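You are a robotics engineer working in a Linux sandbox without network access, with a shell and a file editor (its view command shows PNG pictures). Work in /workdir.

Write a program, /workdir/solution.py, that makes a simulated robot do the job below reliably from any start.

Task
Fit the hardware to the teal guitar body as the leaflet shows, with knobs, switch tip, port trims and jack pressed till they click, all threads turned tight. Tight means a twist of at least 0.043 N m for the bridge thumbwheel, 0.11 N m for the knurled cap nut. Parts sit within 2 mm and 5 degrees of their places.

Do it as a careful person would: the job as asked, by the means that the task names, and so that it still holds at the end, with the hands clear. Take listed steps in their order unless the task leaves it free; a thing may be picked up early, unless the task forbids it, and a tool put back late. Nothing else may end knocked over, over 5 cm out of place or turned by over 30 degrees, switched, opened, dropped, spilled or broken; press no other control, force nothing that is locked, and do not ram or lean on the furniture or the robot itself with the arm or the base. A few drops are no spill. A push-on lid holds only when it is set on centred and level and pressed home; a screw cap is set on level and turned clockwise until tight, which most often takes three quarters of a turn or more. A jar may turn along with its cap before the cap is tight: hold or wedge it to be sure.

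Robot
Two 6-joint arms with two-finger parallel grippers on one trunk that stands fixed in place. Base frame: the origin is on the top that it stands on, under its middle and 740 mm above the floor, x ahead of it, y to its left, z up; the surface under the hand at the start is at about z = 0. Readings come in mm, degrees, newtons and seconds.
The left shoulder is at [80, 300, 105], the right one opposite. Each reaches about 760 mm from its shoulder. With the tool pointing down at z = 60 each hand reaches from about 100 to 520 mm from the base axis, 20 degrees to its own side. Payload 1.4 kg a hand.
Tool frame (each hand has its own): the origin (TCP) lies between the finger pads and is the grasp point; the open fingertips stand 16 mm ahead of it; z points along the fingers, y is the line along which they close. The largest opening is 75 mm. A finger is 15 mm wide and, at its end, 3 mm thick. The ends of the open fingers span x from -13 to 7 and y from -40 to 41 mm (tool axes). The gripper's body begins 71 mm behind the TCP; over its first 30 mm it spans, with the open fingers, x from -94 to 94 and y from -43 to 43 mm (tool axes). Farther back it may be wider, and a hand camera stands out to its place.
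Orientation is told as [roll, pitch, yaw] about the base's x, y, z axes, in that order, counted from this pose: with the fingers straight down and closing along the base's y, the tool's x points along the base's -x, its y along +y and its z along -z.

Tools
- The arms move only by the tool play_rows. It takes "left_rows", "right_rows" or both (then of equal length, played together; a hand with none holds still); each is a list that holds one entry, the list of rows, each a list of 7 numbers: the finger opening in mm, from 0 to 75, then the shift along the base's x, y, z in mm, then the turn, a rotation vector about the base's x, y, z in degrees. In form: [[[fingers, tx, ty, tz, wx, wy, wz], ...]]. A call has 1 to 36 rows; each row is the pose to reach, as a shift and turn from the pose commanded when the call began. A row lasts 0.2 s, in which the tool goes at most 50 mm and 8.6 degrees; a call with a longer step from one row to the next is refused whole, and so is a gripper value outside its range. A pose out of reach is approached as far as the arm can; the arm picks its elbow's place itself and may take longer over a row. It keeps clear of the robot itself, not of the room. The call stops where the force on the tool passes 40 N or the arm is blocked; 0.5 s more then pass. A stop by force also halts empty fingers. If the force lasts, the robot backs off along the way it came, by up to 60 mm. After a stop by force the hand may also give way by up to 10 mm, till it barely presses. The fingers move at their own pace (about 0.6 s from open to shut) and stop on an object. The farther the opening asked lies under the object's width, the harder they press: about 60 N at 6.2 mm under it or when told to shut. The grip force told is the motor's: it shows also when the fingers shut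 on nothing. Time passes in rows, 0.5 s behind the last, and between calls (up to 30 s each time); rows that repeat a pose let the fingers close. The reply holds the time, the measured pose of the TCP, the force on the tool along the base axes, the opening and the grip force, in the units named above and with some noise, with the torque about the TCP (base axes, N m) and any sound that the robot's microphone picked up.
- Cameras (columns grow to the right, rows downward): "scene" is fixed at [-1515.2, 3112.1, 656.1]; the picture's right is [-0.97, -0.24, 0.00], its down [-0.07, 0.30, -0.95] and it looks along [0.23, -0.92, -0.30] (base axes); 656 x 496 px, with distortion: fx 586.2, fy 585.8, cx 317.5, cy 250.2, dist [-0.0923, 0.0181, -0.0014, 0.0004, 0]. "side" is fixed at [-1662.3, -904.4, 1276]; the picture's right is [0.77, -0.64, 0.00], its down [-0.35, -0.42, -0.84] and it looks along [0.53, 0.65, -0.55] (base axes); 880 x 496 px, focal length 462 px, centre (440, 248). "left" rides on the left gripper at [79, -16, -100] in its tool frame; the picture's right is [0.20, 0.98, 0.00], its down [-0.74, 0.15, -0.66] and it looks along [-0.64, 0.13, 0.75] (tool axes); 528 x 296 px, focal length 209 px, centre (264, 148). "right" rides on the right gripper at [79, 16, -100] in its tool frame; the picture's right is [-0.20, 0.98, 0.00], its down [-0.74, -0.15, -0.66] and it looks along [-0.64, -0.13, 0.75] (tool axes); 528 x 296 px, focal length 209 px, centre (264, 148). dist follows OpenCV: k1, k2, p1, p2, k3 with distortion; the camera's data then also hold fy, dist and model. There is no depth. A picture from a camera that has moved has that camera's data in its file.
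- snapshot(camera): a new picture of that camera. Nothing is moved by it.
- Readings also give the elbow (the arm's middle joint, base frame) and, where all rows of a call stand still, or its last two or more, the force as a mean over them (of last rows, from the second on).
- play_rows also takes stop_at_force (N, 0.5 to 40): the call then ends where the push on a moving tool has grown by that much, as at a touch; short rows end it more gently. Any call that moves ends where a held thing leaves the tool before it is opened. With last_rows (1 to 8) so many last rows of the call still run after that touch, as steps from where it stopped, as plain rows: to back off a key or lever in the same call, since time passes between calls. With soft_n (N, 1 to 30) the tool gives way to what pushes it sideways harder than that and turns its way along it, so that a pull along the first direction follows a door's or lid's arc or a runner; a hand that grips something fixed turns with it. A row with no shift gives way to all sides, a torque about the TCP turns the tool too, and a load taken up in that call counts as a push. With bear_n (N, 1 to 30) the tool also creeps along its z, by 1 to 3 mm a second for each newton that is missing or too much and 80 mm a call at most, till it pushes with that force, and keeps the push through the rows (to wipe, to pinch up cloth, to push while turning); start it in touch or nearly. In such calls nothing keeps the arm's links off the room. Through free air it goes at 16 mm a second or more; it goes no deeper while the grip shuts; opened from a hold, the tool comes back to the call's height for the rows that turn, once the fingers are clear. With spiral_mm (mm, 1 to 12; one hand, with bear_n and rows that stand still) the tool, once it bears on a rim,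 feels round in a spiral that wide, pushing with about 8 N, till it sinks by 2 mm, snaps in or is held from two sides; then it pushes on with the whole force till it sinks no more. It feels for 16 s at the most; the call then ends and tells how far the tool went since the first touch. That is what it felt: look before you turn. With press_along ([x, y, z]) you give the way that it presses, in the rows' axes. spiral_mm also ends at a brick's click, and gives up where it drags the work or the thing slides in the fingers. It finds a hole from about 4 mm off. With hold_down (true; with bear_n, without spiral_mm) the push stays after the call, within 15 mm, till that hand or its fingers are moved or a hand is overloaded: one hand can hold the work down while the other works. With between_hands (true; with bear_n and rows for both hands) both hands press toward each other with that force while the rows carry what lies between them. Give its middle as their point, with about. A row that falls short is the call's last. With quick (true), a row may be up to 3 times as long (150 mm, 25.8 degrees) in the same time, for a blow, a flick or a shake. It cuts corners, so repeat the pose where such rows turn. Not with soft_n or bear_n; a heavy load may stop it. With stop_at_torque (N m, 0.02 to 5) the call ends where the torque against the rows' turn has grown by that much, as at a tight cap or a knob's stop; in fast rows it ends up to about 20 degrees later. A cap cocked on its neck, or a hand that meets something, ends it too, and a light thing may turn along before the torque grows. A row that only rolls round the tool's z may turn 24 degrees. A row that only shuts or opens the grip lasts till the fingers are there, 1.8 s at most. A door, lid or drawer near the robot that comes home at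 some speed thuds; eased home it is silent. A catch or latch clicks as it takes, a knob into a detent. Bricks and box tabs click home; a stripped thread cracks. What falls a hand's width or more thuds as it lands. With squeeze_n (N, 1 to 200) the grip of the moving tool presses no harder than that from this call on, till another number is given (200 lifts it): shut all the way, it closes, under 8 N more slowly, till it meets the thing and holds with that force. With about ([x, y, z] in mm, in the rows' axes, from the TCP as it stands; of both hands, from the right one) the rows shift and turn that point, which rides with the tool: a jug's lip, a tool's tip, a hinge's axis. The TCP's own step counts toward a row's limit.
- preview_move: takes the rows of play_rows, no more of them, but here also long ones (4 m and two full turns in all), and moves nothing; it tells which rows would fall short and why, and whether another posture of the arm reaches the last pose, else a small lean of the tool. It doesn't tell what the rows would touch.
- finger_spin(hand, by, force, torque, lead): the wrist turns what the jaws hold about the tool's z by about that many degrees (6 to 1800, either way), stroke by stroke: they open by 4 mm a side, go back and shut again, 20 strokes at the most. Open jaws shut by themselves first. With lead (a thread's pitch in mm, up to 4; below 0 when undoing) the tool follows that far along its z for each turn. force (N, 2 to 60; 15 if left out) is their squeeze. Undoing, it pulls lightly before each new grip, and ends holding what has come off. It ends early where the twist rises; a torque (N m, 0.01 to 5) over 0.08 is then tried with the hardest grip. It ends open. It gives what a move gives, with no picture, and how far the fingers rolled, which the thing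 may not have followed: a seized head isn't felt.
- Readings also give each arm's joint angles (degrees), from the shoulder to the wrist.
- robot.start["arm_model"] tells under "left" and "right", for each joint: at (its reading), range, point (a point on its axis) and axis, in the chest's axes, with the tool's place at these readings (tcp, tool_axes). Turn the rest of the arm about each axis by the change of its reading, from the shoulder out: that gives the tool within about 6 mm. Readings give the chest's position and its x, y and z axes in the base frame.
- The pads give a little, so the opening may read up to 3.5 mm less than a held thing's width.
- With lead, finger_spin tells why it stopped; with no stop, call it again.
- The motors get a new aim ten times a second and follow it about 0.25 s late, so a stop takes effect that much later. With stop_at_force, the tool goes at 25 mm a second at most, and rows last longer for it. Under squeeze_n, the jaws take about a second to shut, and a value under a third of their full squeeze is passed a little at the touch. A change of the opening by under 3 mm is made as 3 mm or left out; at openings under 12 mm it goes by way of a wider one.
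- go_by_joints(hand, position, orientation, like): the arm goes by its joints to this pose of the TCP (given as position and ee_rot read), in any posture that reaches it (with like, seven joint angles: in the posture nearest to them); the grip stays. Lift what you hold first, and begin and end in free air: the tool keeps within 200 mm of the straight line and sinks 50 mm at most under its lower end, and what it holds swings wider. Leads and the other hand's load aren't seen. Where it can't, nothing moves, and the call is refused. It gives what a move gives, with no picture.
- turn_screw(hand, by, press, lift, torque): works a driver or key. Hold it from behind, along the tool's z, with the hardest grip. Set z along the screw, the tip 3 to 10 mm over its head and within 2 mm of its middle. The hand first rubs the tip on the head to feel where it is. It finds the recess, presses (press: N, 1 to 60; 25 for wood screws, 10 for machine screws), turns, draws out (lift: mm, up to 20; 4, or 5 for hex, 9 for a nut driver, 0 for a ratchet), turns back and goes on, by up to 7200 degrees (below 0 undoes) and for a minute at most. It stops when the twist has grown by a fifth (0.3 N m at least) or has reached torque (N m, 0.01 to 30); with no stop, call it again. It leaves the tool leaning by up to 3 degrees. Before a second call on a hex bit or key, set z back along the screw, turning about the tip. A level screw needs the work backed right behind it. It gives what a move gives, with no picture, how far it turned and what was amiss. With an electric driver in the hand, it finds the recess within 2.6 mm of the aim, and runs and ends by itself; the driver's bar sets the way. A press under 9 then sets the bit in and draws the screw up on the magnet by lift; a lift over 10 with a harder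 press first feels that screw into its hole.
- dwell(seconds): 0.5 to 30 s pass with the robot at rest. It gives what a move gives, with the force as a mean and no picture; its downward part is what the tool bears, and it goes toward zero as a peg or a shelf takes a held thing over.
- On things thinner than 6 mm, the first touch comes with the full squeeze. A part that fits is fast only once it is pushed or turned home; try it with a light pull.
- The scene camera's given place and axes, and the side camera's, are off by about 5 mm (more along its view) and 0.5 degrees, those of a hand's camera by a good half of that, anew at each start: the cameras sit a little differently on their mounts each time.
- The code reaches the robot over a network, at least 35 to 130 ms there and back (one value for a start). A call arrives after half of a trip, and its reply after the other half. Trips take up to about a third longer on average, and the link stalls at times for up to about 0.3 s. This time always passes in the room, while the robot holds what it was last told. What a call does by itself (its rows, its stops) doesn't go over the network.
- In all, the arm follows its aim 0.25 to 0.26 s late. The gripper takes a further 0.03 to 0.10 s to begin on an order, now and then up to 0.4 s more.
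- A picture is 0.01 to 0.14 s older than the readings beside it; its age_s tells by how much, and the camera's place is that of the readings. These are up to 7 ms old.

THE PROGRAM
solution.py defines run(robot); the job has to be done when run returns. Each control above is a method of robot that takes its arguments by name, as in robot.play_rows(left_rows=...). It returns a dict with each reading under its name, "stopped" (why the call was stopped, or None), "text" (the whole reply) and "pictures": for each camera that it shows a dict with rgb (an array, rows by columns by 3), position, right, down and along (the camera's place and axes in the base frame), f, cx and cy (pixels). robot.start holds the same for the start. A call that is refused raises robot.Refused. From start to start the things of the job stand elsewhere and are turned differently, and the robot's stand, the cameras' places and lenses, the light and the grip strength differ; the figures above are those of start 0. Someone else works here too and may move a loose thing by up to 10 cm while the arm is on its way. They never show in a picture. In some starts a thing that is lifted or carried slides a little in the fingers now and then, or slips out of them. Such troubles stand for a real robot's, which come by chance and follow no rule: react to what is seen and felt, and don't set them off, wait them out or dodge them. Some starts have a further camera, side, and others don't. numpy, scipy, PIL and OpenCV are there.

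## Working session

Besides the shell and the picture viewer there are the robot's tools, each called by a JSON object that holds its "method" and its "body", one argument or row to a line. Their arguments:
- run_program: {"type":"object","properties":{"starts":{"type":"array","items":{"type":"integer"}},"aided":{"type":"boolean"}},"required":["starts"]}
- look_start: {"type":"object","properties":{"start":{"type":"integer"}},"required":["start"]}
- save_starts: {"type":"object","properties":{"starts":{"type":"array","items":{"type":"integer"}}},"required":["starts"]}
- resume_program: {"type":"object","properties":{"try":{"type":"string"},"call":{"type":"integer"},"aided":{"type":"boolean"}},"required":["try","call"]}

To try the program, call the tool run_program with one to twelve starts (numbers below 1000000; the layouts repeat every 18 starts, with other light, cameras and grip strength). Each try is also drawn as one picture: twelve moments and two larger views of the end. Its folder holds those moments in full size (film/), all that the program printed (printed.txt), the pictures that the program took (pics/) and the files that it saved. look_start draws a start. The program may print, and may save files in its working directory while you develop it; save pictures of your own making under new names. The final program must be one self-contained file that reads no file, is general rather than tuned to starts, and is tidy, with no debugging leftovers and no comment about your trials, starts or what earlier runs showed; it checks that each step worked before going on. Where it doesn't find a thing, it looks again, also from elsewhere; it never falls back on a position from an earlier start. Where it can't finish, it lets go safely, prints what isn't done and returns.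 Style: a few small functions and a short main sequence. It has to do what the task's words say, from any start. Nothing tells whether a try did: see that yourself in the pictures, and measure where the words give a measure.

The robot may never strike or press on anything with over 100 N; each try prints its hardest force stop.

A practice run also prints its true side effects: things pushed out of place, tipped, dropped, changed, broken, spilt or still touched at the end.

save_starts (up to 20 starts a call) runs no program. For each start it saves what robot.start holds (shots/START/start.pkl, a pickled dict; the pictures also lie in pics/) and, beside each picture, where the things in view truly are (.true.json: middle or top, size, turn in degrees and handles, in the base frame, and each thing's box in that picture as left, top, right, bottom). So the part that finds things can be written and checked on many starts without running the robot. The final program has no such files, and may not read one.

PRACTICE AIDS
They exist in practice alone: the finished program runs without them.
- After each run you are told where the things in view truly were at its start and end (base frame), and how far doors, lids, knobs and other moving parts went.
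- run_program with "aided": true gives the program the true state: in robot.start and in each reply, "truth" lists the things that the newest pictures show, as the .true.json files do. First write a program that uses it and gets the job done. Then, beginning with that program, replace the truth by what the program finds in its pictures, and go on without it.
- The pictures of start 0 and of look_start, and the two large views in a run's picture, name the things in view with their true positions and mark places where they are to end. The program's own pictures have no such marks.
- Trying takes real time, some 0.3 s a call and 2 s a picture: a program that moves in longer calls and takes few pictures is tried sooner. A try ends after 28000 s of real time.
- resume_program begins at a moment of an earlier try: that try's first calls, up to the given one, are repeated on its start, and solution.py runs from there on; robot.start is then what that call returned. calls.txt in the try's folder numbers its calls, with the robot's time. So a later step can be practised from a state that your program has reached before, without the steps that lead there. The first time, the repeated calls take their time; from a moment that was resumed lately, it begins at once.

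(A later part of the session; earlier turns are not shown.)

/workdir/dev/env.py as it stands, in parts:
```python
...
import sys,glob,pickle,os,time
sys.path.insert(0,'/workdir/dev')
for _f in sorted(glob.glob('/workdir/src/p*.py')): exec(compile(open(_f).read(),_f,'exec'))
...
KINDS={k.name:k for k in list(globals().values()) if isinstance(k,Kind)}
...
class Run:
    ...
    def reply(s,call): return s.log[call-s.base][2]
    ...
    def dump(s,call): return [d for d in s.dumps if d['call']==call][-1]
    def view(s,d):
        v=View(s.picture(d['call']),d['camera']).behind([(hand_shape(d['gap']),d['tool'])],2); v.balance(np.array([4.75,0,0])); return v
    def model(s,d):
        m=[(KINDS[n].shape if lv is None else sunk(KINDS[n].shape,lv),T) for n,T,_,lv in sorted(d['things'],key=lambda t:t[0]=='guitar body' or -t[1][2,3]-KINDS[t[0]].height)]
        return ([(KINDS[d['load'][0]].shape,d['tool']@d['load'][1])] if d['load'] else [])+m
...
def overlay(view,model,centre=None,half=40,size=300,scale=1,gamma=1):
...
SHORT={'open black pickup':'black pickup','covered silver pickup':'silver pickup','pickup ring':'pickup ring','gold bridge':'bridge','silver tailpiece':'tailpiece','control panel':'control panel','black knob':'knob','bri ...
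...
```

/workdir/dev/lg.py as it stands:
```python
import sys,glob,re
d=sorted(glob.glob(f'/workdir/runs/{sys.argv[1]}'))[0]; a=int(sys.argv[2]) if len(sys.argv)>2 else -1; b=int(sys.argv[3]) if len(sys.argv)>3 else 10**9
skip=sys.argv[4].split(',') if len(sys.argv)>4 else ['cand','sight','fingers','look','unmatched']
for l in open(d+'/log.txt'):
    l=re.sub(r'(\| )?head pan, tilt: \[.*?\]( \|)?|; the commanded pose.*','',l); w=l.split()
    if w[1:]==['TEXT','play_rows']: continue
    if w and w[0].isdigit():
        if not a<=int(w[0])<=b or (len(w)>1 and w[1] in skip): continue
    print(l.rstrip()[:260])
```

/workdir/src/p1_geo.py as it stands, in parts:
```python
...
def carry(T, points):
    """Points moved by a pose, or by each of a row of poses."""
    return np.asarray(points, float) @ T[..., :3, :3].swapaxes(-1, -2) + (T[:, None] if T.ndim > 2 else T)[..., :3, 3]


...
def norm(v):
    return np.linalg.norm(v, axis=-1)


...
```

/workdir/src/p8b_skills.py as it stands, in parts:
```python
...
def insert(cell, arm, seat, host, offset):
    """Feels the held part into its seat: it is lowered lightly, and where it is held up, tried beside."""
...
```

```bash
cd /workdir; for s in 9 4; do echo == $s; python3 dev/lg.py 015_start$s 70 2000 cand,sight,fingers,look,unmatched,push,load,line,focus,at,opened,press,new,gripped,seen,island,gone | cut -c1-170 | grep -v -e STROKE -e "mean force" | head -100; done
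```

```text
== 9
76 CHECKPOINT survey real 99 cpu 14
76 PLAN black pickup left 10.8 True 7.00
99 TRY black pickup (0 0) [0.36 -0.03 -0.43 0.16 0.07 0.02] [2.30 -2.60 10.0]
104 locate black pickup 0.61 309 [0.12 -0.07 -0.00 -0.00 0.00 0.17] loose 0.61 [-0.12 -0.29 0.21 -0.56 0.19 0.11]
104 CHECKPOINT black pickup real 126 cpu 15
104 PLAN silver pickup right 7.76 True 7.00
131 TRY silver pickup (0 0) [-0.85 -0.10 -0.17 0.18 -0.07 -0.17] [0.60 2.10 3.80]
136 locate silver pickup 0.67 498 [-0.18 0.10 0.00 -0.00 -0.00 0.60] loose 0.69 [-1.59 0.19 2.10 -0.38 0.66 0.53]
136 CHECKPOINT silver pickup real 156 cpu 16
136 PLAN pickup ring right 37.9 True 21.0
146 locate black pickup 0.40 93 [-1.15 -0.22 0.00 0.00 -0.00 -0.13] loose 0.40 [-0.99 -0.07 1.42 0.31 -1.94 -0.04]
161 TRY pickup ring (0 0) [-0.09 -0.71 -0.20 -0.22 -0.20 -0.22] [1.80 2.50 6.20]
166 locate pickup ring 0.78 403 [-0.02 0.03 0.00 0.00 -0.00 -0.00] loose 0.78 [-0.39 0.18 0.48 0.91 0.06 0.05]
166 CHECKPOINT pickup ring real 182 cpu 18
166 PLAN pickup ring right 9.88 True 7.00
177 locate silver pickup 0.03 39 [0.03 0.00 0.00 0.00 0.00 -0.04] loose 0.03 [0.01 0.00 0.03 0.11 0.04 -0.04]
192 TRY pickup ring (0 0) [-2.52 -1.77 9.95 -0.36 0.36 0.20] [-0.70 -2.80 28.4]
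193 PRINT the guitar body is not where it was
197 TEXT play_rows heard: thud, thud
197 CHECKPOINT pickup ring real 215 cpu 19
197 PLAN tailpiece left 0.00 True 0.00
226 TRY tailpiece (0 0) [0.06 0.04 -1.65 -0.01 -0.14 0.02] [0.60 -0.40 4.20]
231 locate tailpiece 0.41 321 [-1.28 -0.23 -0.00 0.00 -0.00 0.13] loose 0.42 [0.32 0.09 -3.03 0.16 -1.32 -0.04]
231 CHECKPOINT tailpiece real 245 cpu 21
231 PLAN cap nut right 105.3 True 39.0
256 TRY cap nut (0 0) [-1.07 -0.41 4.72 0.06 0.12 -0.10] [1.80 0.40 3.20]
258 CHECKPOINT thread real 276 cpu 22
258 RANGE -24 20
417 PRINT the guitar body is not where it was
417 CHECKPOINT cap nut real 457 cpu 23
417 PLAN cap nut right 83.3 True 34.0
440 TRY cap nut (0 0) [-0.46 -0.06 2.67 -0.01 -0.06 0.25] [2.20 4.00 3.20]
442 CHECKPOINT thread real 489 cpu 24
442 RANGE -4 72
449 PRINT the guitar body is not where it was
449 CHECKPOINT cap nut real 500 cpu 25
449 PLAN thumbwheel right 60.2 True 28.0
476 TRY thumbwheel (0 0) [0.09 0.22 -0.03 0.38 -0.12 -0.16] [3.60 4.40 5.60]
478 CHECKPOINT thread real 538 cpu 26
478 RANGE -20 44
636 locate thumbwheel 0.70 109 [-0.64 -0.42 -0.00 -0.00 0.00 0.02] loose 0.70 [-0.50 -0.01 -0.56 2.46 0.78 0.00]
636 CHECKPOINT thumbwheel real 784 cpu 28
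636 PLAN thumbwheel right 37.8 True 21.0
657 TRY thumbwheel (0 0) [0.90 -0.10 0.75 0.15 -0.32 -0.11] [1.80 3.30 6.90]
659 CHECKPOINT thread real 819 cpu 29
659 RANGE -16 84
675 PRINT a pose is out of reach
675 CHECKPOINT thumbwheel real 847 cpu 29
675 PLAN bridge left 0.00 True 0.00
703 TRY bridge (0 0) [-0.49 0.41 -0.03 -0.12 -0.10 0.18] [3.30 -1.00 10.5]
708 locate bridge 0.73 170 [0.10 -0.11 0.00 -0.00 0.00 -0.04] loose 0.73 [-0.29 -0.17 0.86 0.42 0.76 0.07]
708 CHECKPOINT bridge real 895 cpu 31
708 PLAN control panel left 0.00 True 0.00
737 TRY control panel (0 0) [-1.16 -0.36 0.05 -0.17 -0.07 -0.05] [1.80 -0.40 10.3]
742 locate control panel 0.00 0 [0.00 0.00 0.00 0.00 0.00 -0.00] loose 0.00 [0.00 0.00 0.00 0.00 0.00 -0.00]
742 CHECKPOINT control panel real 946 cpu 32
742 PLAN switch tip right 7.06 True 0.00
754 locate control panel 0.00 0 [0.00 0.00 0.00 0.00 0.00 0.00] loose 0.00 [0.00 0.00 0.00 0.00 0.00 0.00]
768 TRY switch tip (0 0) [0.35 -0.77 2.81 -0.07 -0.21 -0.14] [0.90 2.10 4.90]
788 locate switch tip 0.01 31 [-0.12 0.05 0.00 -0.00 -0.00 0.00] loose 0.01 [-0.06 0.03 0.23 -0.01 -0.02 0.00]
788 CHECKPOINT switch tip real 1039 cpu 34
788 PLAN knob left 0.00 True 0.00
802 locate control panel 0.00 0 [0.00 0.00 0.00 0.00 0.00 0.00] loose 0.00 [0.00 0.00 0.00 0.00 0.00 0.00]
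812 TRY knob (0 0) [-1.03 -0.16 11.3 -0.07 0.05 -0.06] [3.50 -1.00 11.1]
823 TRY knob (0 0) [-0.17 0.73 11.1 0.08 -0.03 0.17] [0.50 0.20 9.10]
837 TRY knob (0.70 0.00) [0.89 0.61 1.81 -0.17 -0.39 -0.21] [4.10 -1.00 14.3]
842 TEXT play_rows heard: snap
850 locate knob 0.77 57 [0.29 0.49 -0.00 0.00 -0.00 -0.02] loose 0.87 [0.74 0.64 -1.17 1.00 -3.21 -0.00]
850 CHECKPOINT knob real 1143 cpu 37
850 PLAN knob left 0.00 True 0.00
860 locate control panel 0.00 0 [0.00 0.00 0.00 0.00 0.00 0.00] loose 0.00 [0.00 0.00 0.00 0.00 0.00 0.00]
872 TRY knob (0 0) [-0.36 -0.54 3.56 -0.09 0.31 -0.16] [3.10 3.20 14.0]
879 TEXT play_rows heard: snap
886 locate knob 0.64 57 [0.12 0.28 -0.00 0.00 -0.00 -0.01] loose 0.94 [0.29 0.96 -1.89 5.48 -1.49 -0.03]
886 CHECKPOINT knob real 1220 cpu 39
886 PLAN knob left 0.00 True 0.00
896 locate control panel 0.00 0 [0.00 0.00 0.00 0.00 0.00 -0.00] loose 0.00 [0.00 0.00 0.00 0.00 0.00 -0.00]
912 TRY knob (0 0) [-0.82 0.17 1.19 -0.09 -0.23 -0.19] [3.00 0.60 11.0]
918 TEXT play_rows heard: snap
923 locate knob 0.63 57 [-0.10 -0.00 -0.00 -0.00 -0.00 -0.01] loose 1.00 [0.28 1.00 -3.02 5.08 -1.62 0.01]
923 CHECKPOINT knob real 1301 cpu 40
923 PLAN knob left 0.00 True 0.00
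933 locate control panel 0.00 0 [0.00 0.00 0.00 0.00 0.00 -0.00] loose 0.00 [0.00 0.00 0.00 0.00 0.00 -0.00]
945 TRY knob (0 0) [-0.88 0.12 2.06 -0.31 0.14 -0.11] [0.10 2.60 12.2]
951 TEXT play_rows heard: snap
958 locate knob 0.64 56 [0.01 0.16 -0.00 -0.00 -0.00 0.01] loose 0.99 [0.28 0.94 -2.24 4.54 -1.41 0.01]
958 CHECKPOINT knob real 1383 cpu 42
958 PLAN jack right 171.0 False 0.00
962 TROUBLE the jack is not where it was
964 PLAN jack right 171.0 False 0.00
979 put down [239.1 -251.6 -0.31] 0.40 [2.00 1.40 4.80]
981 PLAN jack left 111.0 True 41.0
1006 TRY jack (0 0) [1.40 0.15 7.54 0.70 -0.65 -0.34] [-3.40 -0.60 5.60]
1037 PRINT the guitar body is not where it was
1037 CHECKPOINT jack real 1570 cpu 55
1037 PLAN large port trim left 34.8 True 10.0
1066 TRY large port trim (0 0) [-0.73 -1.80 3.09 -0.94 -0.01 -0.27] [4.30 -0.10 6.70]
1088 TEXT play_rows heard: snap
1095 locate large port trim 0.68 126 [0.10 0.28 -0.00 0.00 -0.00 0.05] loose 0.69 [0.23 0.45 0.04 0.63 -0.52 0.02]
1095 CHECKPOINT large port trim real 1657 cpu 56
== 4
76 CHECKPOINT survey real 97 cpu 14
76 PLAN black pickup left 0.00 True 0.00
107 TRY black pickup (0 0) [0.20 0.17 -0.05 -0.13 -0.11 0.07] [2.00 -1.00 6.20]
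112 locate black pickup 0.62 313 [-0.11 0.33 0.00 0.00 -0.00 -0.11] loose 0.71 [-1.46 0.25 2.19 0.46 0.57 0.03]
112 CHECKPOINT black pickup real 126 cpu 16
112 PLAN silver pickup left 42.8 True 10.0
135 TRY silver pickup (0 0) [-1.41 0.78 12.3 0.20 0.29 0.12] [6.90 0.00 13.3]
147 TRY silver pickup (0 0) [-0.69 0.71 12.2 -0.16 0.24 0.05] [6.00 -2.40 19.5]
159 TRY silver pickup (0.70 0.00) [-1.19 0.80 12.1 0.29 0.52 0.06] [5.40 -1.60 22.2]
166 TRY silver pickup (-0.50 0.49) [-0.90 0.69 12.7 -0.29 0.09 0.14] [5.90 -0.50 21.9]
179 TRY silver pickup (0.02 -0.70) [-1.14 0.25 11.8 0.14 0.24 0.01] [4.30 -0.70 23.8]
194 TRY silver pickup (0.47 0.52) [-0.35 -0.47 2.78 -0.73 0.19 0.08] [2.20 -0.90 8.70]
199 locate silver pickup 0.69 525 [0.05 -0.03 0.00 0.00 -0.00 -0.15] loose 0.71 [-1.10 0.50 2.21 1.87 1.59 0.16]
199 CHECKPOINT silver pickup real 193 cpu 19
199 PLAN pickup ring right 60.0 False 0.00
215 put down [132.2 -0.24 -0.35] 0.30 [-0.30 -2.30 3.20]
217 PLAN pickup ring left 0.00 True 0.00
231 locate black pickup 0.96 29 [-0.73 -0.12 -0.00 0.00 -0.00 -0.08] loose 0.96 [-0.32 -0.13 -0.59 0.37 -0.82 0.03]
247 TRY pickup ring (0 0) [0.07 -1.32 -0.18 -0.28 -0.21 -0.13] [3.40 0.00 7.00]
252 locate pickup ring 0.82 392 [0.08 0.01 -0.00 0.00 0.00 0.08] loose 0.82 [0.12 0.10 -0.18 0.85 0.08 0.10]
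252 CHECKPOINT pickup ring real 249 cpu 25
252 PLAN pickup ring right 60.2 True 28.0
265 locate silver pickup 0.42 169 [-0.08 0.44 0.00 -0.00 -0.00 0.50] loose 0.53 [-0.71 0.32 3.00 -1.27 -2.08 -0.23]
280 TRY pickup ring (0 0) [0.45 -0.29 -1.08 -0.26 -0.11 -0.31] [0.80 3.50 4.50]
285 locate pickup ring 0.39 393 [-0.20 0.53 -0.00 0.00 -0.00 -0.18] loose 0.57 [1.27 0.66 -2.20 0.86 0.46 0.50]
285 CHECKPOINT pickup ring real 277 cpu 26
285 PLAN tailpiece left 0.00 True 0.00
317 TRY tailpiece (0 0) [0.06 -0.61 1.39 -0.07 -0.58 0.03] [5.10 0.00 12.1]
322 locate tailpiece 0.16 309 [-0.08 0.25 -0.00 -0.00 0.00 -0.21] loose 0.18 [0.14 0.43 -1.18 -0.26 0.66 0.02]
322 CHECKPOINT tailpiece real 308 cpu 27
322 PLAN cap nut left 60.2 True 28.0
343 TRY cap nut (0 0) [0.01 0.86 2.10 0.11 -0.04 -0.03] [-1.70 0.10 12.8]
345 CHECKPOINT thread real 330 cpu 29
345 RANGE -100 104
456 TEXT play_rows stopped in row 17 (left hand): the held thing left the tool
456 PRINT the left arm was stopped: stopped in row 17 (left hand): the held thing left the tool
456 CHECKPOINT cap nut real 558 cpu 30
456 PLAN cap nut left 60.2 True 28.0
476 TRY cap nut (0 0) [0.23 0.49 2.85 -0.37 -0.32 0.38] [-2.90 -0.20 12.5]
478 CHECKPOINT thread real 588 cpu 31
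478 RANGE -96 100
568 locate cap nut 0.37 88 [0.09 -0.16 -0.00 0.00 -0.00 0.01] loose 0.36 [0.10 0.28 -0.27 0.48 -0.46 0.01]
568 CHECKPOINT cap nut real 780 cpu 32
568 PLAN thumbwheel left 37.8 True 21.0
591 TRY thumbwheel (0 0) [-1.10 -0.81 2.06 -0.39 0.50 -0.12] [0.70 -0.60 10.5]
593 CHECKPOINT thread real 816 cpu 33
593 RANGE -144 68
648 TEXT play_rows stopped in row 17 (left hand): the held thing left the tool
648 PRINT the left arm was stopped: stopped in row 17 (left hand): the held thing left the tool
648 CHECKPOINT thumbwheel real 963 cpu 33
648 PLAN thumbwheel left 38.6 True 21.0
676 TRY thumbwheel (0 0) [-0.49 0.12 1.36 0.14 -0.11 -0.04] [0.20 -0.90 15.1]
678 CHECKPOINT thread real 1008 cpu 35
678 RANGE -160 52
733 TEXT play_rows stopped in row 14 (left hand): the held thing left the tool
733 PRINT the left arm was stopped: stopped in row 14 (left hand): the held thing left the tool
733 CHECKPOINT thumbwheel real 1171 cpu 35
733 PLAN bridge left 0.00 True 0.00
760 TRY bridge (0 0) [-1.19 -0.20 -1.48 -0.34 -0.23 -0.07] [2.50 0.60 5.90]
765 locate bridge 0.73 163 [0.24 -0.06 -0.00 0.00 0.00 -0.10] loose 0.74 [0.94 0.35 -1.94 1.96 -0.45 -0.11]
765 CHECKPOINT bridge real 1226 cpu 37
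765 PLAN control panel left 60.2 True 28.0
792 TRY control panel (0 0) [-0.33 -0.05 9.07 0.06 -0.06 -0.09] [1.20 2.40 13.8]
797 locate control panel 0.00 0 [0.00 0.00 0.00 0.00 0.00 -0.00] loose 0.00 [0.00 0.00 0.00 0.00 0.00 -0.00]
797 CHECKPOINT control panel real 1282 cpu 38
797 PLAN switch tip right 60.2 True 28.0
810 locate control panel 0.00 0 [0.00 0.00 0.00 0.00 0.00 0.00] loose 0.00 [0.00 0.00 0.00 0.00 0.00 0.00]
812 PRINT the guitar body is not where it was
816 TEXT play_rows heard: thud, thud
816 CHECKPOINT switch tip real 1338 cpu 40
816 PLAN knob left 0.00 True 0.00
817 TEXT play_rows heard: thud
828 locate control panel 0.00 0 [0.00 0.00 0.00 0.00 0.00 -0.00] loose 0.00 [0.00 0.00 0.00 0.00 0.00 -0.00]
839 TRY knob (0 0) [-0.28 0.99 10.8 -0.11 -0.26 0.30] [3.50 -0.60 13.7]
851 TRY knob (0 0) [-0.72 -0.50 11.2 0.20 0.08 0.10] [3.00 0.60 11.7]
864 TRY knob (0.70 0.00) [-0.00 0.43 10.2 -0.05 -0.31 0.23] [1.90 -0.40 14.6]
877 TRY knob (-0.50 0.49) [-0.66 0.38 11.0 -0.11 0.09 -0.39] [3.00 0.30 10.3]
886 TRY knob (0.02 -0.70) [0.07 -0.96 10.4 -0.06 -0.29 -0.05] [3.70 0.70 15.4]
900 TRY knob (0.47 0.52) [1.28 1.00 3.13 0.00 -0.34 0.27] [2.40 0.20 11.0]
910 TEXT play_rows heard: snap
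914 locate knob 0.57 60 [0.24 -0.06 0.00 -0.00 -0.00 -0.03] loose 0.78 [0.47 -0.20 -0.39 -3.46 -3.34 -0.01]
914 CHECKPOINT knob real 1508 cpu 45
914 PLAN knob left 0.00 True 0.00
927 locate control panel 0.00 0 [0.00 0.00 0.00 0.00 0.00 -0.00] loose 0.00 [0.00 0.00 0.00 0.00 0.00 -0.00]
939 TRY knob (0 0) [-2.25 -1.04 13.1 -0.06 0.38 -0.17] [0.10 7.00 34.2]
940 PRINT the guitar body is not where it was
943 CHECKPOINT knob real 1578 cpu 49
943 PLAN knob left 0.56 True 0.00
953 locate control panel 0.00 0 [0.00 0.00 0.00 0.00 0.00 0.00] loose 0.00 [0.00 0.00 0.00 0.00 0.00 0.00]
966 TRY knob (0 0) [1.14 -0.72 9.75 -0.05 -0.11 -0.01] [3.80 1.10 16.4]
975 TRY knob (0 0) [0.69 -0.68 9.67 0.01 -0.36 -0.13] [1.90 -0.10 9.20]
989 TRY knob (0.70 0.00) [1.17 0.45 9.85 -0.12 0.09 0.19] [4.30 1.00 11.5]
1003 TRY knob (-0.50 0.49) [0.94 0.53 8.02 -0.09 -0.50 -0.14] [5.00 0.80 18.1]
1012 TEXT play_rows heard: snap
1017 locate knob 0.69 56 [3.04 0.90 0.00 -0.00 0.00 -0.00] loose 0.81 [1.55 -0.00 4.29 -3.40 -2.55 0.01]
1017 CHECKPOINT knob real 1712 cpu 52
1017 PLAN knob left 12.3 True 0.00
1031 locate control panel 0.00 0 [0.00 0.00 0.00 0.00 0.00 -0.00] loose 0.00 [0.00 0.00 0.00 0.00 0.00 -0.00]
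1036 PRINT the guitar body is not where it was
1039 TEXT play_rows heard: thud
```

```bash
cd /workdir && for s in 4 9; do echo == $s; grep -e STROKE -e RANGE runs/015_start$s/log.txt | sed -e 's/STROKE//' -e 's/\.00\b//g' | cut -c1-130 | awk 'NR<=62'; done
```

```text
== 4
345 RANGE -100 104
349  8 100 0 0 0 15.4  [-3.60 -0.70 0.60] (((394.0 312.0 62.0) -139.0))
359  8 300 0.02 0.04 0.04 15.4  [-2.70 -0.80 0.40] (((394.0 312.0 61.0) 22.0))
369  8 500 -0.04 0.04 0.04 15.4  [-1.80 -1.80 0] (((394.0 312.0 61.0) -175.0))
378  8 700 -0.03 0.04 0.04 15.7  [0.10 -0.10 -0.10] (((394.0 312.0 60.0) -14.0))
388  8 900 -0.02 0.05 0.05 15.4  [-2.20 -0.50 -0.60] (((394.0 312.0 60.0) 150.0))
397  8 1100 0 -0.01 -0.01 15.7  [-3.40 -1.10 0.60] (((394.0 312.0 59.0) -47.0))
407  8 1300 -0.03 0 0 15.0  [-3 -2.20 0] (((394.0 312.0 58.0) 116.0))
417  8 1500 0 0.06 0.06 15.7  [-2 -1 0.90] (((394.0 312.0 58.0) -80.0))
427  8 1700 -0.04 0.01 0.01 15.4  [-3.30 -0.50 -0.40] (((394.0 312.0 57.0) 81.0))
438  8 1900 -0.01 0.04 0.04 15.4  [-2.60 -0.50 0.60] (((394.0 312.0 57.0) -110.0))
448  5 2100 0 0.03 0.03 15.4  [-2.90 -1.50 -1] (((394.0 312.0 56.0) 50.0))
478 RANGE -96 100
482  8 96 0.03 0.03 0.03 15.4  [0.50 1.60 2.10] (((310.0 312.0 62.0) -127.0))
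493  8 292 -0.01 0 0 15.4  [-1.90 -0.40 0.20] (((310.0 312.0 61.0) 47.0))
503  8 488 -0.04 0.04 0.04 15.7  [0 -0.30 0.10] (((310.0 312.0 61.0) -147.0))
513  8 684 0.04 0.01 0.01 15.4  [-2.30 -0.60 -0.70] (((310.0 312.0 60.0) 17.0))
523  8 880 -0.03 0.03 0.03 15.4  [-1.90 -0.40 -0.10] (((310.0 312.0 60.0) -173.0))
532  8 1076 0.01 0.02 0.02 15.7  [-1 -1 0.70] (((310.0 312.0 59.0) -5))
541  8 1272 0 0.05 0.05 15.4  [-1.90 -0.70 -1.20] (((310.0 312.0 59.0) 162.0))
551  8 1468 0.01 0.04 0.04 15.4  [-2.60 -1.50 0] (((310.0 312.0 58.0) -28.0))
561  8 1664 0.01 0 0 15.4  [-1.60 -0.10 0] (((310.0 312.0 57.0) 147.0))
593 RANGE -144 68
598  8 144 0.01 0.05 0.05 17.3  [-2.10 -0.10 -0.80] (((389.0 257.0 45.0) -101.0))
608  8 344 0.02 0.04 0.04 16.6  [-1.90 0.90 0] (((389.0 257.0 45.0) 65.0))
619  8 544 0 0.06 0.06 17.3  [-0.60 -0.70 0.60] (((389.0 257.0 44.0) -135.0))
630  8 744 -0.04 0.07 0.07 16.6  [-3.60 0.80 -0.60] (((389.0 257.0 44.0) 28.0))
641  8 944 0.02 0.01 0.01 17.3  [-1.80 0.40 0.10] (((389.0 257.0 43.0) -171.0))
678 RANGE -160 52
683  8 160 -0.02 0 0 17.3  [-0.80 0.20 -3.90] (((315.0 257.0 45.0) -126.0))
694  8 360 0.04 0.07 0.07 16.6  [-1.40 -0.50 -0.30] (((315.0 257.0 45.0) 30.0))
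705  8 560 0.01 0.02 0.02 17.3  [-1.80 0.20 -1.50] (((314.0 257.0 44.0) -169.0))
715  8 760 0 0.02 0.02 16.6  [-0.40 -0.30 -1.10] (((314.0 257.0 44.0) -7))
725  8 960 -0.03 0.06 0.06 17.3  [1 -0.20 0.40] (((314.0 257.0 43.0) 153.0))
== 9
258 RANGE -24 20
262  8 24 0.02 -0.01 -0.01 15.4  [-2.70 -5.30 -0.90] (((394.0 212.0 62.0) -112.0))
271  8 68 0 0.01 0.01 15.4  [1.90 2.20 4.40] (((394.0 212.0 62.0) -153.0))
280  8 112 0.02 0.05 0.05 15.7  [-3 -5.20 0.10] (((394.0 212.0 62.0) 164.0))
289  8 156 0.03 0.06 0.06 15.4  [-3.10 -4.20 0.10] (((394.0 212.0 62.0) 120.0))
298  8 200 0.03 0.05 0.05 15.4  [2.30 3.70 2] (((394.0 212.0 61.0) 77.0))
307  8 244 0.01 0.05 0.05 15.4  [-1.20 -4.50 -0.30] (((394.0 212.0 61.0) 40.0))
316  8 288 -0.03 0.04 0.04 15.4  [-2.80 -3.40 -4.70] (((394.0 212.0 61.0) 4))
325  8 332 0.01 0.02 0.02 15.4  [1.10 2.70 2.40] (((394.0 212.0 61.0) -38.0))
334  8 376 -0.01 0.03 0.03 15.4  [-1.80 -3.70 -3.10] (((394.0 212.0 61.0) -79.0))
343  8 420 0.02 0.01 0.01 15.4  [-0.80 -3.40 -0.30] (((394.0 212.0 61.0) -117.0))
352  5 464 0.02 0.02 0.02 15.4  [-2.40 -4.30 -0.90] (((394.0 212.0 61.0) -155.0))
361  12 508 0.02 0.03 0.03 15.0  [-1.80 -5.50 0.30] (((394.0 212.0 61.0) 162.0))
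370  16 552 0 0.03 0.03 15.0  [-1.30 -2.90 -0.50] (((394.0 212.0 61.0) 117.0))
378  20 596 -0.03 0.03 0.03 15.0  [-1.50 -3.30 -3.80] (((394.0 212.0 60.0) 73.0))
387  25 640 -0.02 0.04 0.04 15.0  [-2.30 -3.30 -0.50] (((394.0 212.0 60.0) 30.0))
396  30 684 -0.02 0.04 0.04 15.0  [-2.80 -4.20 2.50] (((394.0 212.0 60.0) -13.0))
405  40 728 -0.01 0.03 0.03 15.0  [-1.20 -3.70 -5.80] (((394.0 212.0 60.0) -57.0))
414  60 772 0.03 0.02 0.02 14.7  [-1.90 -4.20 -2.20] (((394.0 212.0 60.0) -101.0))
442 RANGE -4 72
446  8 4 -0.01 0.03 0.03 15.4  [-1.30 -4.20 -1.40] (((308.0 214.0 64.0) -124.0))
478 RANGE -20 44
482  8 20 0 -0.02 -0.02 16.8  [-1.60 -3 -1.20] (((389.0 157.0 45.0) -121.0))
490  8 84 -0.02 0.03 0.03 16.8  [-2.50 -3.70 -3.10] (((389.0 157.0 45.0) 170.0))
499  8 148 0.03 0.02 0.02 16.8  [-2 -3.90 -0.40] (((389.0 157.0 45.0) 97.0))
508  8 212 0.01 0.06 0.06 16.8  [-1.90 -4.20 0.10] (((389.0 157.0 45.0) 25.0))
517  8 276 0.01 0.02 0.02 17.1  [-0.30 -0.10 1] (((389.0 157.0 45.0) -44.0))
526  8 340 0.02 0.03 0.03 17.1  [-2.60 -4.90 -0.60] (((389.0 157.0 45.0) -110.0))
534  8 404 0.04 0 0 17.5  [-2.20 -4.30 -0.20] (((389.0 157.0 45.0) -172.0))
542  8 468 -0.02 0.06 0.06 16.8  [2.70 4.40 2.80] (((389.0 157.0 44.0) 132.0))
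551  8 532 -0.01 0.03 0.03 16.8  [-2.30 -4.40 -0.40] (((389.0 157.0 44.0) 62.0))
560  8 596 -0.01 0.03 0.03 17.1  [1.10 1.10 1.50] (((390.0 157.0 44.0) -4))
569  5 660 0.03 0.04 0.04 17.5  [-2 -4.30 0.50] (((390.0 157.0 44.0) -68.0))
577  12 724 0 0.02 0.02 17.1  [-2.40 -5.10 0.60] (((390.0 157.0 44.0) -128.0))
586  16 788 -0.01 0.03 0.03 16.4  [-2.20 -4.90 -0.10] (((390.0 157.0 44.0) 168.0))
594  20 852 0.01 0.08 0.08 16.4  [-1.60 -3.70 -2.80] (((390.0 157.0 44.0) 99.0))
603  25 916 0.06 0.02 0.02 16.4  [-2.40 -4.50 0.20] (((390.0 157.0 43.0) 28.0))
611  30 980 -0.01 0.02 0.02 16.8  [0.10 2 1.90] (((390.0 157.0 43.0) -39.0))
620  40 1044 -0.02 0.08 0.08 16.8  [-1.30 -3.90 0] (((390.0 157.0 43.0) -102.0))
629  60 1108 -0.01 0.29 0.29 16.1  [2.80 3.40 1.50] (((390.0 157.0 43.0) -104.0))
659 RANGE -16 84
663  8 16 0.01 0.02 0.02 16.8  [-1.50 -4 1.20] (((316.0 157.0 45.0) -132.0))
672  8 116 0.03 0.04 0.04 16.8  [-1.10 -3.30 -1.40] (((316.0 157.0 45.0) 123.0))
```

```bash
cd /workdir && python3 - <<'E'
import sys; sys.path.insert(0,'dev')
from env import *
R=Run('015_start4')
for c in (455,456,457,647,648,732,733):
    n,k,r=R.log[c]
    print(c,n,{a:b for a,b in k.items() if 'rows' not in a},len(k['left_rows'][0]),r['left_moment'],r['left_ft_force'],r['left_finger_gap'],r['left_grasp_force'],r['left_ee_rot'],r['stopped'])
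print(R.log[456][2]['text'][-400:])
E
for s in 2 3; do echo == $s; python3 dev/lg.py 015_start$s 70 2000 cand,sight,fingers,look,unmatched,push,load,line,focus,at,opened,press,new,gripped,seen,island,gone,CHECKPOINT,STROKE | cut -c1-150 | grep -v  -e "mean force" | head -42; done
```

```text
455 play_rows {} 17 [0.02, -0.03, -0.01] [2.6, -0.2, 1.0] 15.4 11.7 [0.9, -28.0, -0.4] None
456 play_rows {} 17 [-0.01, 0.04, 0.04] [-1.4, 0.6, 1.2] 0.0 1.0 [0.6, -25.8, -101.3] stopped in row 17 (left hand): the held thing left the tool; the commanded pose is now the measured one
457 play_rows {} 20 [-0.03, 0.05, -0.02] [-0.3, 0.4, 1.6] 29.1 0.0 [-0.2, -34.1, -54.4] None
647 play_rows {} 17 [0.03, -0.01, 0.01] [1.5, -0.6, 0.3] 16.6 10.3 [0.5, -20.2, -14.8] None
648 play_rows {} 17 [-0.01, 0.02, 0.04] [-0.2, -0.2, 0.1] 0.0 40.0 [-1.9, -23.1, -115.0] stopped in row 17 (left hand): the held thing left the tool; the commanded pose is now the measured one
732 play_rows {} 17 [0.05, 0.06, 0.03] [3.6, -2.3, 0.6] 16.6 10.3 [0.0, -21.4, -15.9] None
733 play_rows {} 17 [-0.04, 0.03, 0.0] [1.1, 0.4, 0.4] 0.0 0.2 [0.3, -23.9, -103.0] stopped in row 14 (left hand): the held thing left the tool; the commanded pose is now the measured one
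finger_gap: 54.7
right_grasp_force: 0.1
right_joint angles: [-99.8, 0.5, 0.0, 88.3, 71.2, 90.0, 0.3]
right_elbow: [55.9, -321.9, 369.0]
left joints allow a turn about the tool's z of: [0.0, -240.0]
chest position: [0.1, -0.0, 104.9]
chest axes: [[1.0, 0.0, 0.0], [0.0, 1.0, 0.0], [0.0, 0.0, 1.0]]
stopped in row 17 (left hand): the held thing left the tool; the commanded pose is now the measured one
== 2
91 PLAN black pickup right 16.8 True 7.00
97 TROUBLE the black pickup is not where it was
107 PLAN black pickup right 16.6 True 7.00
129 TRY black pickup (0 0) [0.40 -1.26 8.42 0.09 -0.26 -0.19] [2.70 2.00 4.80]
143 TRY black pickup (0 0) [-0.61 -0.55 6.45 -0.25 0.04 -0.28] [3.50 3.60 6.00]
148 locate black pickup 0.24 288 [0.86 -0.59 0.00 -0.00 0.00 0.64] loose 0.32 [-1.41 -0.51 1.76 -1.10 2.98 0.18]
148 PLAN silver pickup right 11.6 True 0.00
170 TRY silver pickup (0 0) [1.02 0.28 6.20 0.27 -0.22 0.44] [5.40 3.60 6.00]
175 locate silver pickup 0.27 453 [0.11 0.30 0.00 -0.00 -0.00 0.14] loose 0.63 [-2.35 0.13 5.17 0.52 9.14 0.77]
175 PLAN pickup ring right 15.4 True 7.00
187 PRINT the guitar body is not where it was
191 TEXT play_rows heard: thud
191 PLAN pickup ring right 114.5 False 28.0
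207 put down [132.6 -577.7 0.62] 0.27 [0.80 0.40 3.90]
209 PLAN pickup ring right 6.16 True 0.00
220 locate silver pickup 0.32 36 [-2.42 -0.47 -0.00 0.00 -0.00 0.17] loose 0.18 [-1.01 -0.46 -2.12 0.50 -2.73 0.28]
222 PRINT the guitar body is not where it was
226 TEXT play_rows heard: thud
226 PLAN tailpiece left 0.00 True 0.00
240 PRINT the guitar body is not where it was
244 PLAN cap nut right 60.2 True 28.0
271 TRY cap nut (0 0) [0.82 0.53 2.53 0.45 -0.53 -0.08] [1.60 2.70 4.70]
273 RANGE -16 80
339 PRINT the guitar body is not where it was
339 PLAN cap nut right 33.6 True 14.0
363 TRY cap nut (0 0) [-0.05 -0.79 3.88 0.03 -0.10 -0.04] [1.90 3.70 8.00]
365 RANGE -48 48
445 locate cap nut 0.33 84 [-0.51 1.71 0.00 -0.00 -0.00 0.02] loose 0.34 [-0.23 0.07 1.80 0.34 -0.02 0.02]
445 PLAN thumbwheel right 25.0 True 14.0
476 TRY thumbwheel (0 0) [0.13 -0.07 0.93 -0.19 0.03 0.12] [2.00 2.90 4.60]
477 PRINT the guitar body is not where it was
481 TEXT play_rows heard: thud
481 PLAN thumbwheel right 10.3 True 0.00
495 PRINT the guitar body is not where it was
499 TEXT play_rows heard: thud
499 PLAN bridge left 0.00 True 0.00
512 PRINT the guitar body is not where it was
516 TEXT play_rows heard: thud
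516 PLAN control panel left 20.3 True 14.0
545 TRY control panel (0 0) [-1.16 0.67 10.3 0.08 0.36 0.03] [0.30 -0.60 8.10]
550 PRINT the guitar body is not where it was
550 PLAN switch tip right 17.4 True 10.0
== 3
79 PLAN black pickup right 7.70 True 7.00
105 TRY black pickup (0 0) [-0.08 -0.33 0.17 -0.09 -0.08 0.08] [2.30 0.50 6.80]
110 locate black pickup 0.61 300 [0.07 -0.22 0.00 -0.00 -0.00 -0.09] loose 0.72 [-1.54 -0.12 1.98 -0.62 0.47 -0.13]
110 PLAN silver pickup right 2.67 True 0.00
132 TRY silver pickup (0 0) [0.62 0.61 3.86 -0.18 -0.67 -0.18] [2.50 -0.70 5.70]
137 locate silver pickup 0.28 451 [0.07 1.43 0.00 -0.00 -0.00 -0.22] loose 0.63 [-2.85 1.05 5.42 -0.42 8.43 0.13]
137 PLAN pickup ring right 0.00 True 0.00
147 PRINT the guitar body is not where it was
150 TEXT play_rows heard: thud
150 PLAN pickup ring right 121.2 True 39.0
165 locate silver pickup 0.07 268 [1.04 -0.28 0.00 -0.00 0.00 0.35] loose 0.20 [-1.31 0.31 2.13 -2.34 1.64 0.48]
180 TRY pickup ring (0 0) [1.57 0.76 7.11 0.20 -0.65 0.05] [-1.80 0.40 2.00]
185 locate pickup ring 0.20 339 [2.08 -0.46 0.00 -0.00 -0.00 0.97] loose 0.27 [-0.44 1.92 3.17 -1.06 2.38 1.13]
185 PLAN tailpiece right 0.00 True 0.00
211 TRY tailpiece (0 0) [-0.57 0.03 7.23 -0.04 -0.13 0.03] [-1.00 -0.20 5.10]
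216 PRINT the guitar body is not where it was
216 PLAN cap nut right 21.4 True 10.0
239 TRY cap nut (0 0) [0.50 -1.02 2.99 -0.39 -0.24 -0.32] [0.10 1.50 5.10]
241 RANGE -44 24
397 locate cap nut 0.15 76 [0.97 -0.86 -0.00 0.00 0.00 -0.00] loose 0.20 [-0.09 -0.87 -3.11 1.50 -0.62 -0.01]
397 PLAN cap nut right 37.8 True 21.0
419 TRY cap nut (0 0) [1.46 0.24 5.84 0.02 -0.68 -0.05] [1.60 -0.30 7.70]
427 TRY cap nut (0 0) [0.40 0.12 6.14 -0.06 -0.11 0.07] [1.20 0.60 9.50]
439 TRY cap nut (0.70 0.00) [0.50 0.16 4.26 0.03 -0.08 0.01] [-1.00 0.90 11.7]
441 RANGE -80 132
534 locate cap nut 0.43 84 [-0.24 -0.03 -0.00 0.00 0.00 -0.02] loose 0.42 [-0.28 0.30 -0.23 0.80 -0.55 -0.00]
534 PLAN thumbwheel right 5.36 True 0.00
556 TRY thumbwheel (0 0) [-0.83 -0.70 14.7 -0.18 0.20 0.16] [4.80 1.20 9.70]
558 RANGE -152 88
741 locate thumbwheel 0.21 91 [-0.18 1.02 0.00 -0.00 -0.00 0.00] loose 0.26 [1.98 -0.71 -2.52 -0.41 2.36 -0.02]
741 PLAN thumbwheel right 14.3 True 0.00
763 TRY thumbwheel (0 0) [-0.69 0.16 14.7 -0.12 0.28 -0.08] [2.70 0.20 9.10]
765 RANGE -108 136
852 locate thumbwheel 0.21 92 [0.08 0.30 0.00 -0.00 0.00 -0.00] loose 0.19 [0.84 -0.15 -0.84 -0.93 1.49 -0.01]
852 PLAN bridge right 30.0 True 0.00
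867 PRINT the guitar body is not where it was
870 PLAN control panel right 0.29 True 0.00
893 TRY control panel (0 0) [0.82 0.68 -1.50 0.30 -0.25 -0.41] [3.30 1.90 13.7]
898 locate control panel 0.00 0 [0.00 0.00 0.00 0.00 0.00 -0.00] loose 0.00 [0.00 0.00 0.00 0.00 0.00 -0.00]
898 PLAN switch tip right 53.4 True 20.0
911 locate control panel 0.00 0 [0.00 0.00 0.00 0.00 0.00 0.00] loose 0.00 [0.00 0.00 0.00 0.00 0.00 0.00]
919 TRY switch tip (0 0) [0.36 -0.96 6.52 -0.27 -0.07 0.01] [-0.10 2.00 4.60]
```

```bash
cd /workdir && python3 dev/lg.py 015_start2 112 175 cand,sight,fingers,look,unmatched,at,new | cut -c1-150 | grep -v  -e "mean force" | sed -e 's/ 0\.00/ 0/g' | head -80
```

```text
115 gripped 37.7 38 [-1.20 -0.10 0.20]
119 load 0.74 286 [0.23 0.05 0.06 -0.06 0.26 -0.10] loose 0.79 [-1.64 -0.28 2.47 0.16 -0.83 -0.06]
119 focus 0.80 333 [-0.53 0.50 -0.02 0.11 0.04 0.06]
121 load 0.69 286 [-0.02 -0.02 0.03 -0.01 0.07 0.04] loose 0.78 [-1.87 -0.30 2.39 0.21 -1.08 0.05]
121 focus 0.65 400 [0.47 0.26 0.33 0.10 -0.07 0.06]
121 line [-2.46 1.00 2.43 0.15 0.79 -0.03]
124 load 0.78 283 [-0.02 -0.02 0.03 0.02 0.02 0.01] loose 0.78 [-0.07 -0.03 0.12 0.08 -0.01 0.01]
124 focus 0.70 362 [0.55 -0.77 0.26 0.11 -0.04 -0.12]
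124 line [1.76 -0.12 1.34 0.24 -0.05 -0.14]
127 load 0.79 284 [-0.01 0.02 0.01 0.01 -0.02 0.02] loose 0.79 [-0.02 0.01 0.03 0.01 -0.05 0.05]
127 focus 0.65 392 [-0.14 0.12 -0.44 -0.05 0.08 0.01]
127 line [-0.53 0.03 -0.12 0.12 0.14 0.10]
128 push 3.50 left 11.7 lag 0.12 [2.60 2.60 1.00]
129 push 3.38 left 11.4 lag 3.18 [2.70 2.00 4.80]
129 TRY black pickup (0 0) [0.40 -1.26 8.42 0.09 -0.26 -0.19] [2.70 2.00 4.80]
130 load 0.78 284 [-0.04 -0.02 0.03 0.04 0.12 -0.04] loose 0.78 [-0.08 -0.04 0.09 0.10 0.19 -0.01]
130 focus 0.70 373 [-0.06 -0.07 -0.27 -0.05 -0.01 -0.06]
130 seen [0.46 -1.24 8.66 0.09 -0.13 -0.11]
132 load 0.79 283 [-0.00 0.01 0.01 0.02 0.01 0.03] loose 0.79 [-0.03 -0.00 0.05 0.06 -0.01 0.05]
132 focus 0.68 400 [0.08 0.29 0.18 -0.02 -0.04 -0.03]
132 line [-0.11 1.59 1.25 0 0.04 0.14]
135 load 0.78 284 [-0.01 -0.01 0 0.02 -0.02 -0.01] loose 0.78 [-0.02 -0.01 0.02 0.05 -0.02 -0.02]
135 focus 0.61 402 [-0.84 0.75 0.31 -0.05 0.25 -0.14]
135 line [-0.24 1.38 0.93 0.08 0.19 -0.14]
138 load 0.79 283 [0.01 0 0.01 0.01 0.03 0.03] loose 0.79 [-0.04 0 0.08 0.05 0.01 0.03]
138 focus 0.59 393 [-0.43 0.29 0.61 0.33 0.28 0.08]
138 line [-0.94 0.21 0.48 0.23 0.26 -0.14]
141 push 3.50 left 11.4 lag 0.42 [2.30 1.30 -0.70]
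142 push 3.08 left 9.63 lag 1.74 [5.90 4.90 5.50]
143 push 1.76 left 9.45 lag 3.32 [3.50 3.60 6.00]
143 TRY black pickup (0 0) [-0.61 -0.55 6.45 -0.25 0.04 -0.28] [3.50 3.60 6.00]
144 load 0.78 284 [-0.15 0.04 0.03 0.01 0.47 0.11] loose 0.78 [-0.14 -0.01 -0.12 0.09 1.06 0.01]
144 focus 0.69 364 [0.04 -0.18 0.12 0.18 0.02 0.02]
144 seen [-0.69 -0.31 6.31 -0.43 0.49 -0.42]
148 focus 0.43 643 [0.13 -0.37 0.15 0.02 0 0.08]
148 locate black pickup 0.24 288 [0.86 -0.59 0 -0.00 0 0.64] loose 0.32 [-1.41 -0.51 1.76 -1.10 2.98 0.18]
148 CHECKPOINT black pickup real 166 cpu 20
148 PLAN silver pickup right 11.6 True 0
152 focus 0.78 504 [0.92 -0.30 0.73 0.06 -0.00 0.05]
155 gripped 38.0 38 [-0.80 0.70 -0.40]
159 load 0.71 409 [0.14 0.11 -0.14 -0.01 -0.17 0.26] loose 0.71 [0.48 0.21 -0.75 -0.05 -0.15 0.22]
159 focus 0.38 708 [-0.77 1.13 0.27 0.02 0.10 0.04]
161 load 0.58 410 [0.01 0.06 -0.05 0.11 -0.23 0.24] loose 0.61 [1.49 0.22 -2.15 0.36 1.16 0.14]
161 focus 0.34 749 [-3.30 -0.57 2.81 -0.25 0.26 -0.64]
161 line [-2.35 -1.45 2.69 -0.25 0.36 -0.51]
164 load 0.58 410 [0.02 0.01 -0.04 0.09 -0.08 0.09] loose 0.61 [1.49 0.15 -2.11 0.33 1.39 -0.10]
164 focus 0.35 718 [-0.73 -0.11 0.76 -0.04 0.18 0.05]
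164 line [-0.59 -0.87 1.29 0.12 0.26 0.18]
166 load 0.58 409 [0.04 0.01 -0.03 0.07 -0.00 -0.00] loose 0.60 [1.43 0.14 -2.03 0.22 1.42 -0.21]
166 focus 0.39 705 [0.19 -0.82 0.21 -0.06 0.15 -0.05]
166 line [0.09 -0.82 -0.50 0.07 0.25 0.14]
168 push 3.50 left 11.9 lag 0.26 [1.10 0.80 -0.50]
169 push 3.24 left 9.60 lag 1.18 [2.50 0.90 0.10]
170 push 2.32 left 9.20 lag 3.10 [5.40 3.60 6.00]
170 TRY silver pickup (0 0) [1.02 0.28 6.20 0.27 -0.22 0.44] [5.40 3.60 6.00]
171 load 0.56 410 [0.01 -0.04 -0.02 0.11 0.07 0.08] loose 0.60 [1.43 0.10 -2.02 0.27 1.52 -0.15]
171 focus 0.37 705 [0.27 0.47 -0.71 -0.05 -0.06 0.04]
171 seen [0.73 -0.28 6.93 0.21 -0.09 0.32]
175 focus 0.31 1120 [0.39 0.96 1.04 -0.62 -0.45 0.11]
175 locate silver pickup 0.27 453 [0.11 0.30 0 -0.00 -0.00 0.14] loose 0.63 [-2.35 0.13 5.17 0.52 9.14 0.77]
175 CHECKPOINT silver pickup real 188 cpu 21
175 PLAN pickup ring right 15.4 True 7.00
```

```bash
cd /workdir && cat > dev/v.py <<'E'
"""v.py RUN calls [half] [size] [gamma] -> tmp/v.png ; crops round the load or the last mounted thing; prints the truth near"""
import sys; sys.path.insert(0,'/workdir/dev')
from env import *
R=Run(sys.argv[1]); half=float(sys.argv[3]) if len(sys.argv)>3 else 55; size=int(sys.argv[4]) if len(sys.argv)>4 else 400; both=len(sys.argv)>5
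ims=[]
for c in map(int,sys.argv[2].split(',')):
    d=R.dump(c); v=R.view(d); m=R.model(d)
    name,T=(d['load'][0],d['tool']@d['load'][1]) if d['load'] else [(t[0],t[1]) for t in d['things']][-1]
    ctr=carry(T,(0,0,KINDS[name].height/2))
    if half==0: ims+=[overlay(v,m,scale=size/528)]
    else: ims+=[overlay(v,None,ctr,half,size)]*both+[overlay(v,m,ctr,half,size)]
    tr=[(t['centre'],t['yaw'],t['tilt']) for t in R.reply(c).get('truth',[]) if SHORT.get(t['name'])==name and norm(np.subtract(t['centre'],ctr))<30]
    print(c,name,ctr,tr)
cols=max(1,1600//ims[0].shape[1]); ims+=[ims[0]*0]*(-len(ims)%min(cols,len(ims)))
cv2.imwrite('/workdir/tmp/v.png',np.vstack([np.hstack(ims[k:k+cols]) for k in range(0,len(ims),cols)])[:,:,::-1])
E
python3 dev/v.py 015_start2 130,144,148,171,175 60 400 b
```

```text
130 black pickup [357.28  10.68  47.72] [([350.0, 11.0, 49.0], -90.0, 1)]
144 black pickup [356.26  11.71  45.37] [([349.0, 12.0, 48.0], -90.0, 2)]
148 black pickup [356.85  11.94  39.06] [([350.0, 12.0, 45.0], -90.0, 9)]
171 silver pickup [358.26 -72.37  45.99] [([349.0, -73.0, 49.0], -90.0, 1)]
175 silver pickup [357.55 -72.06  39.06] [([350.0, -71.0, 45.0], -90.0, 9)]
```

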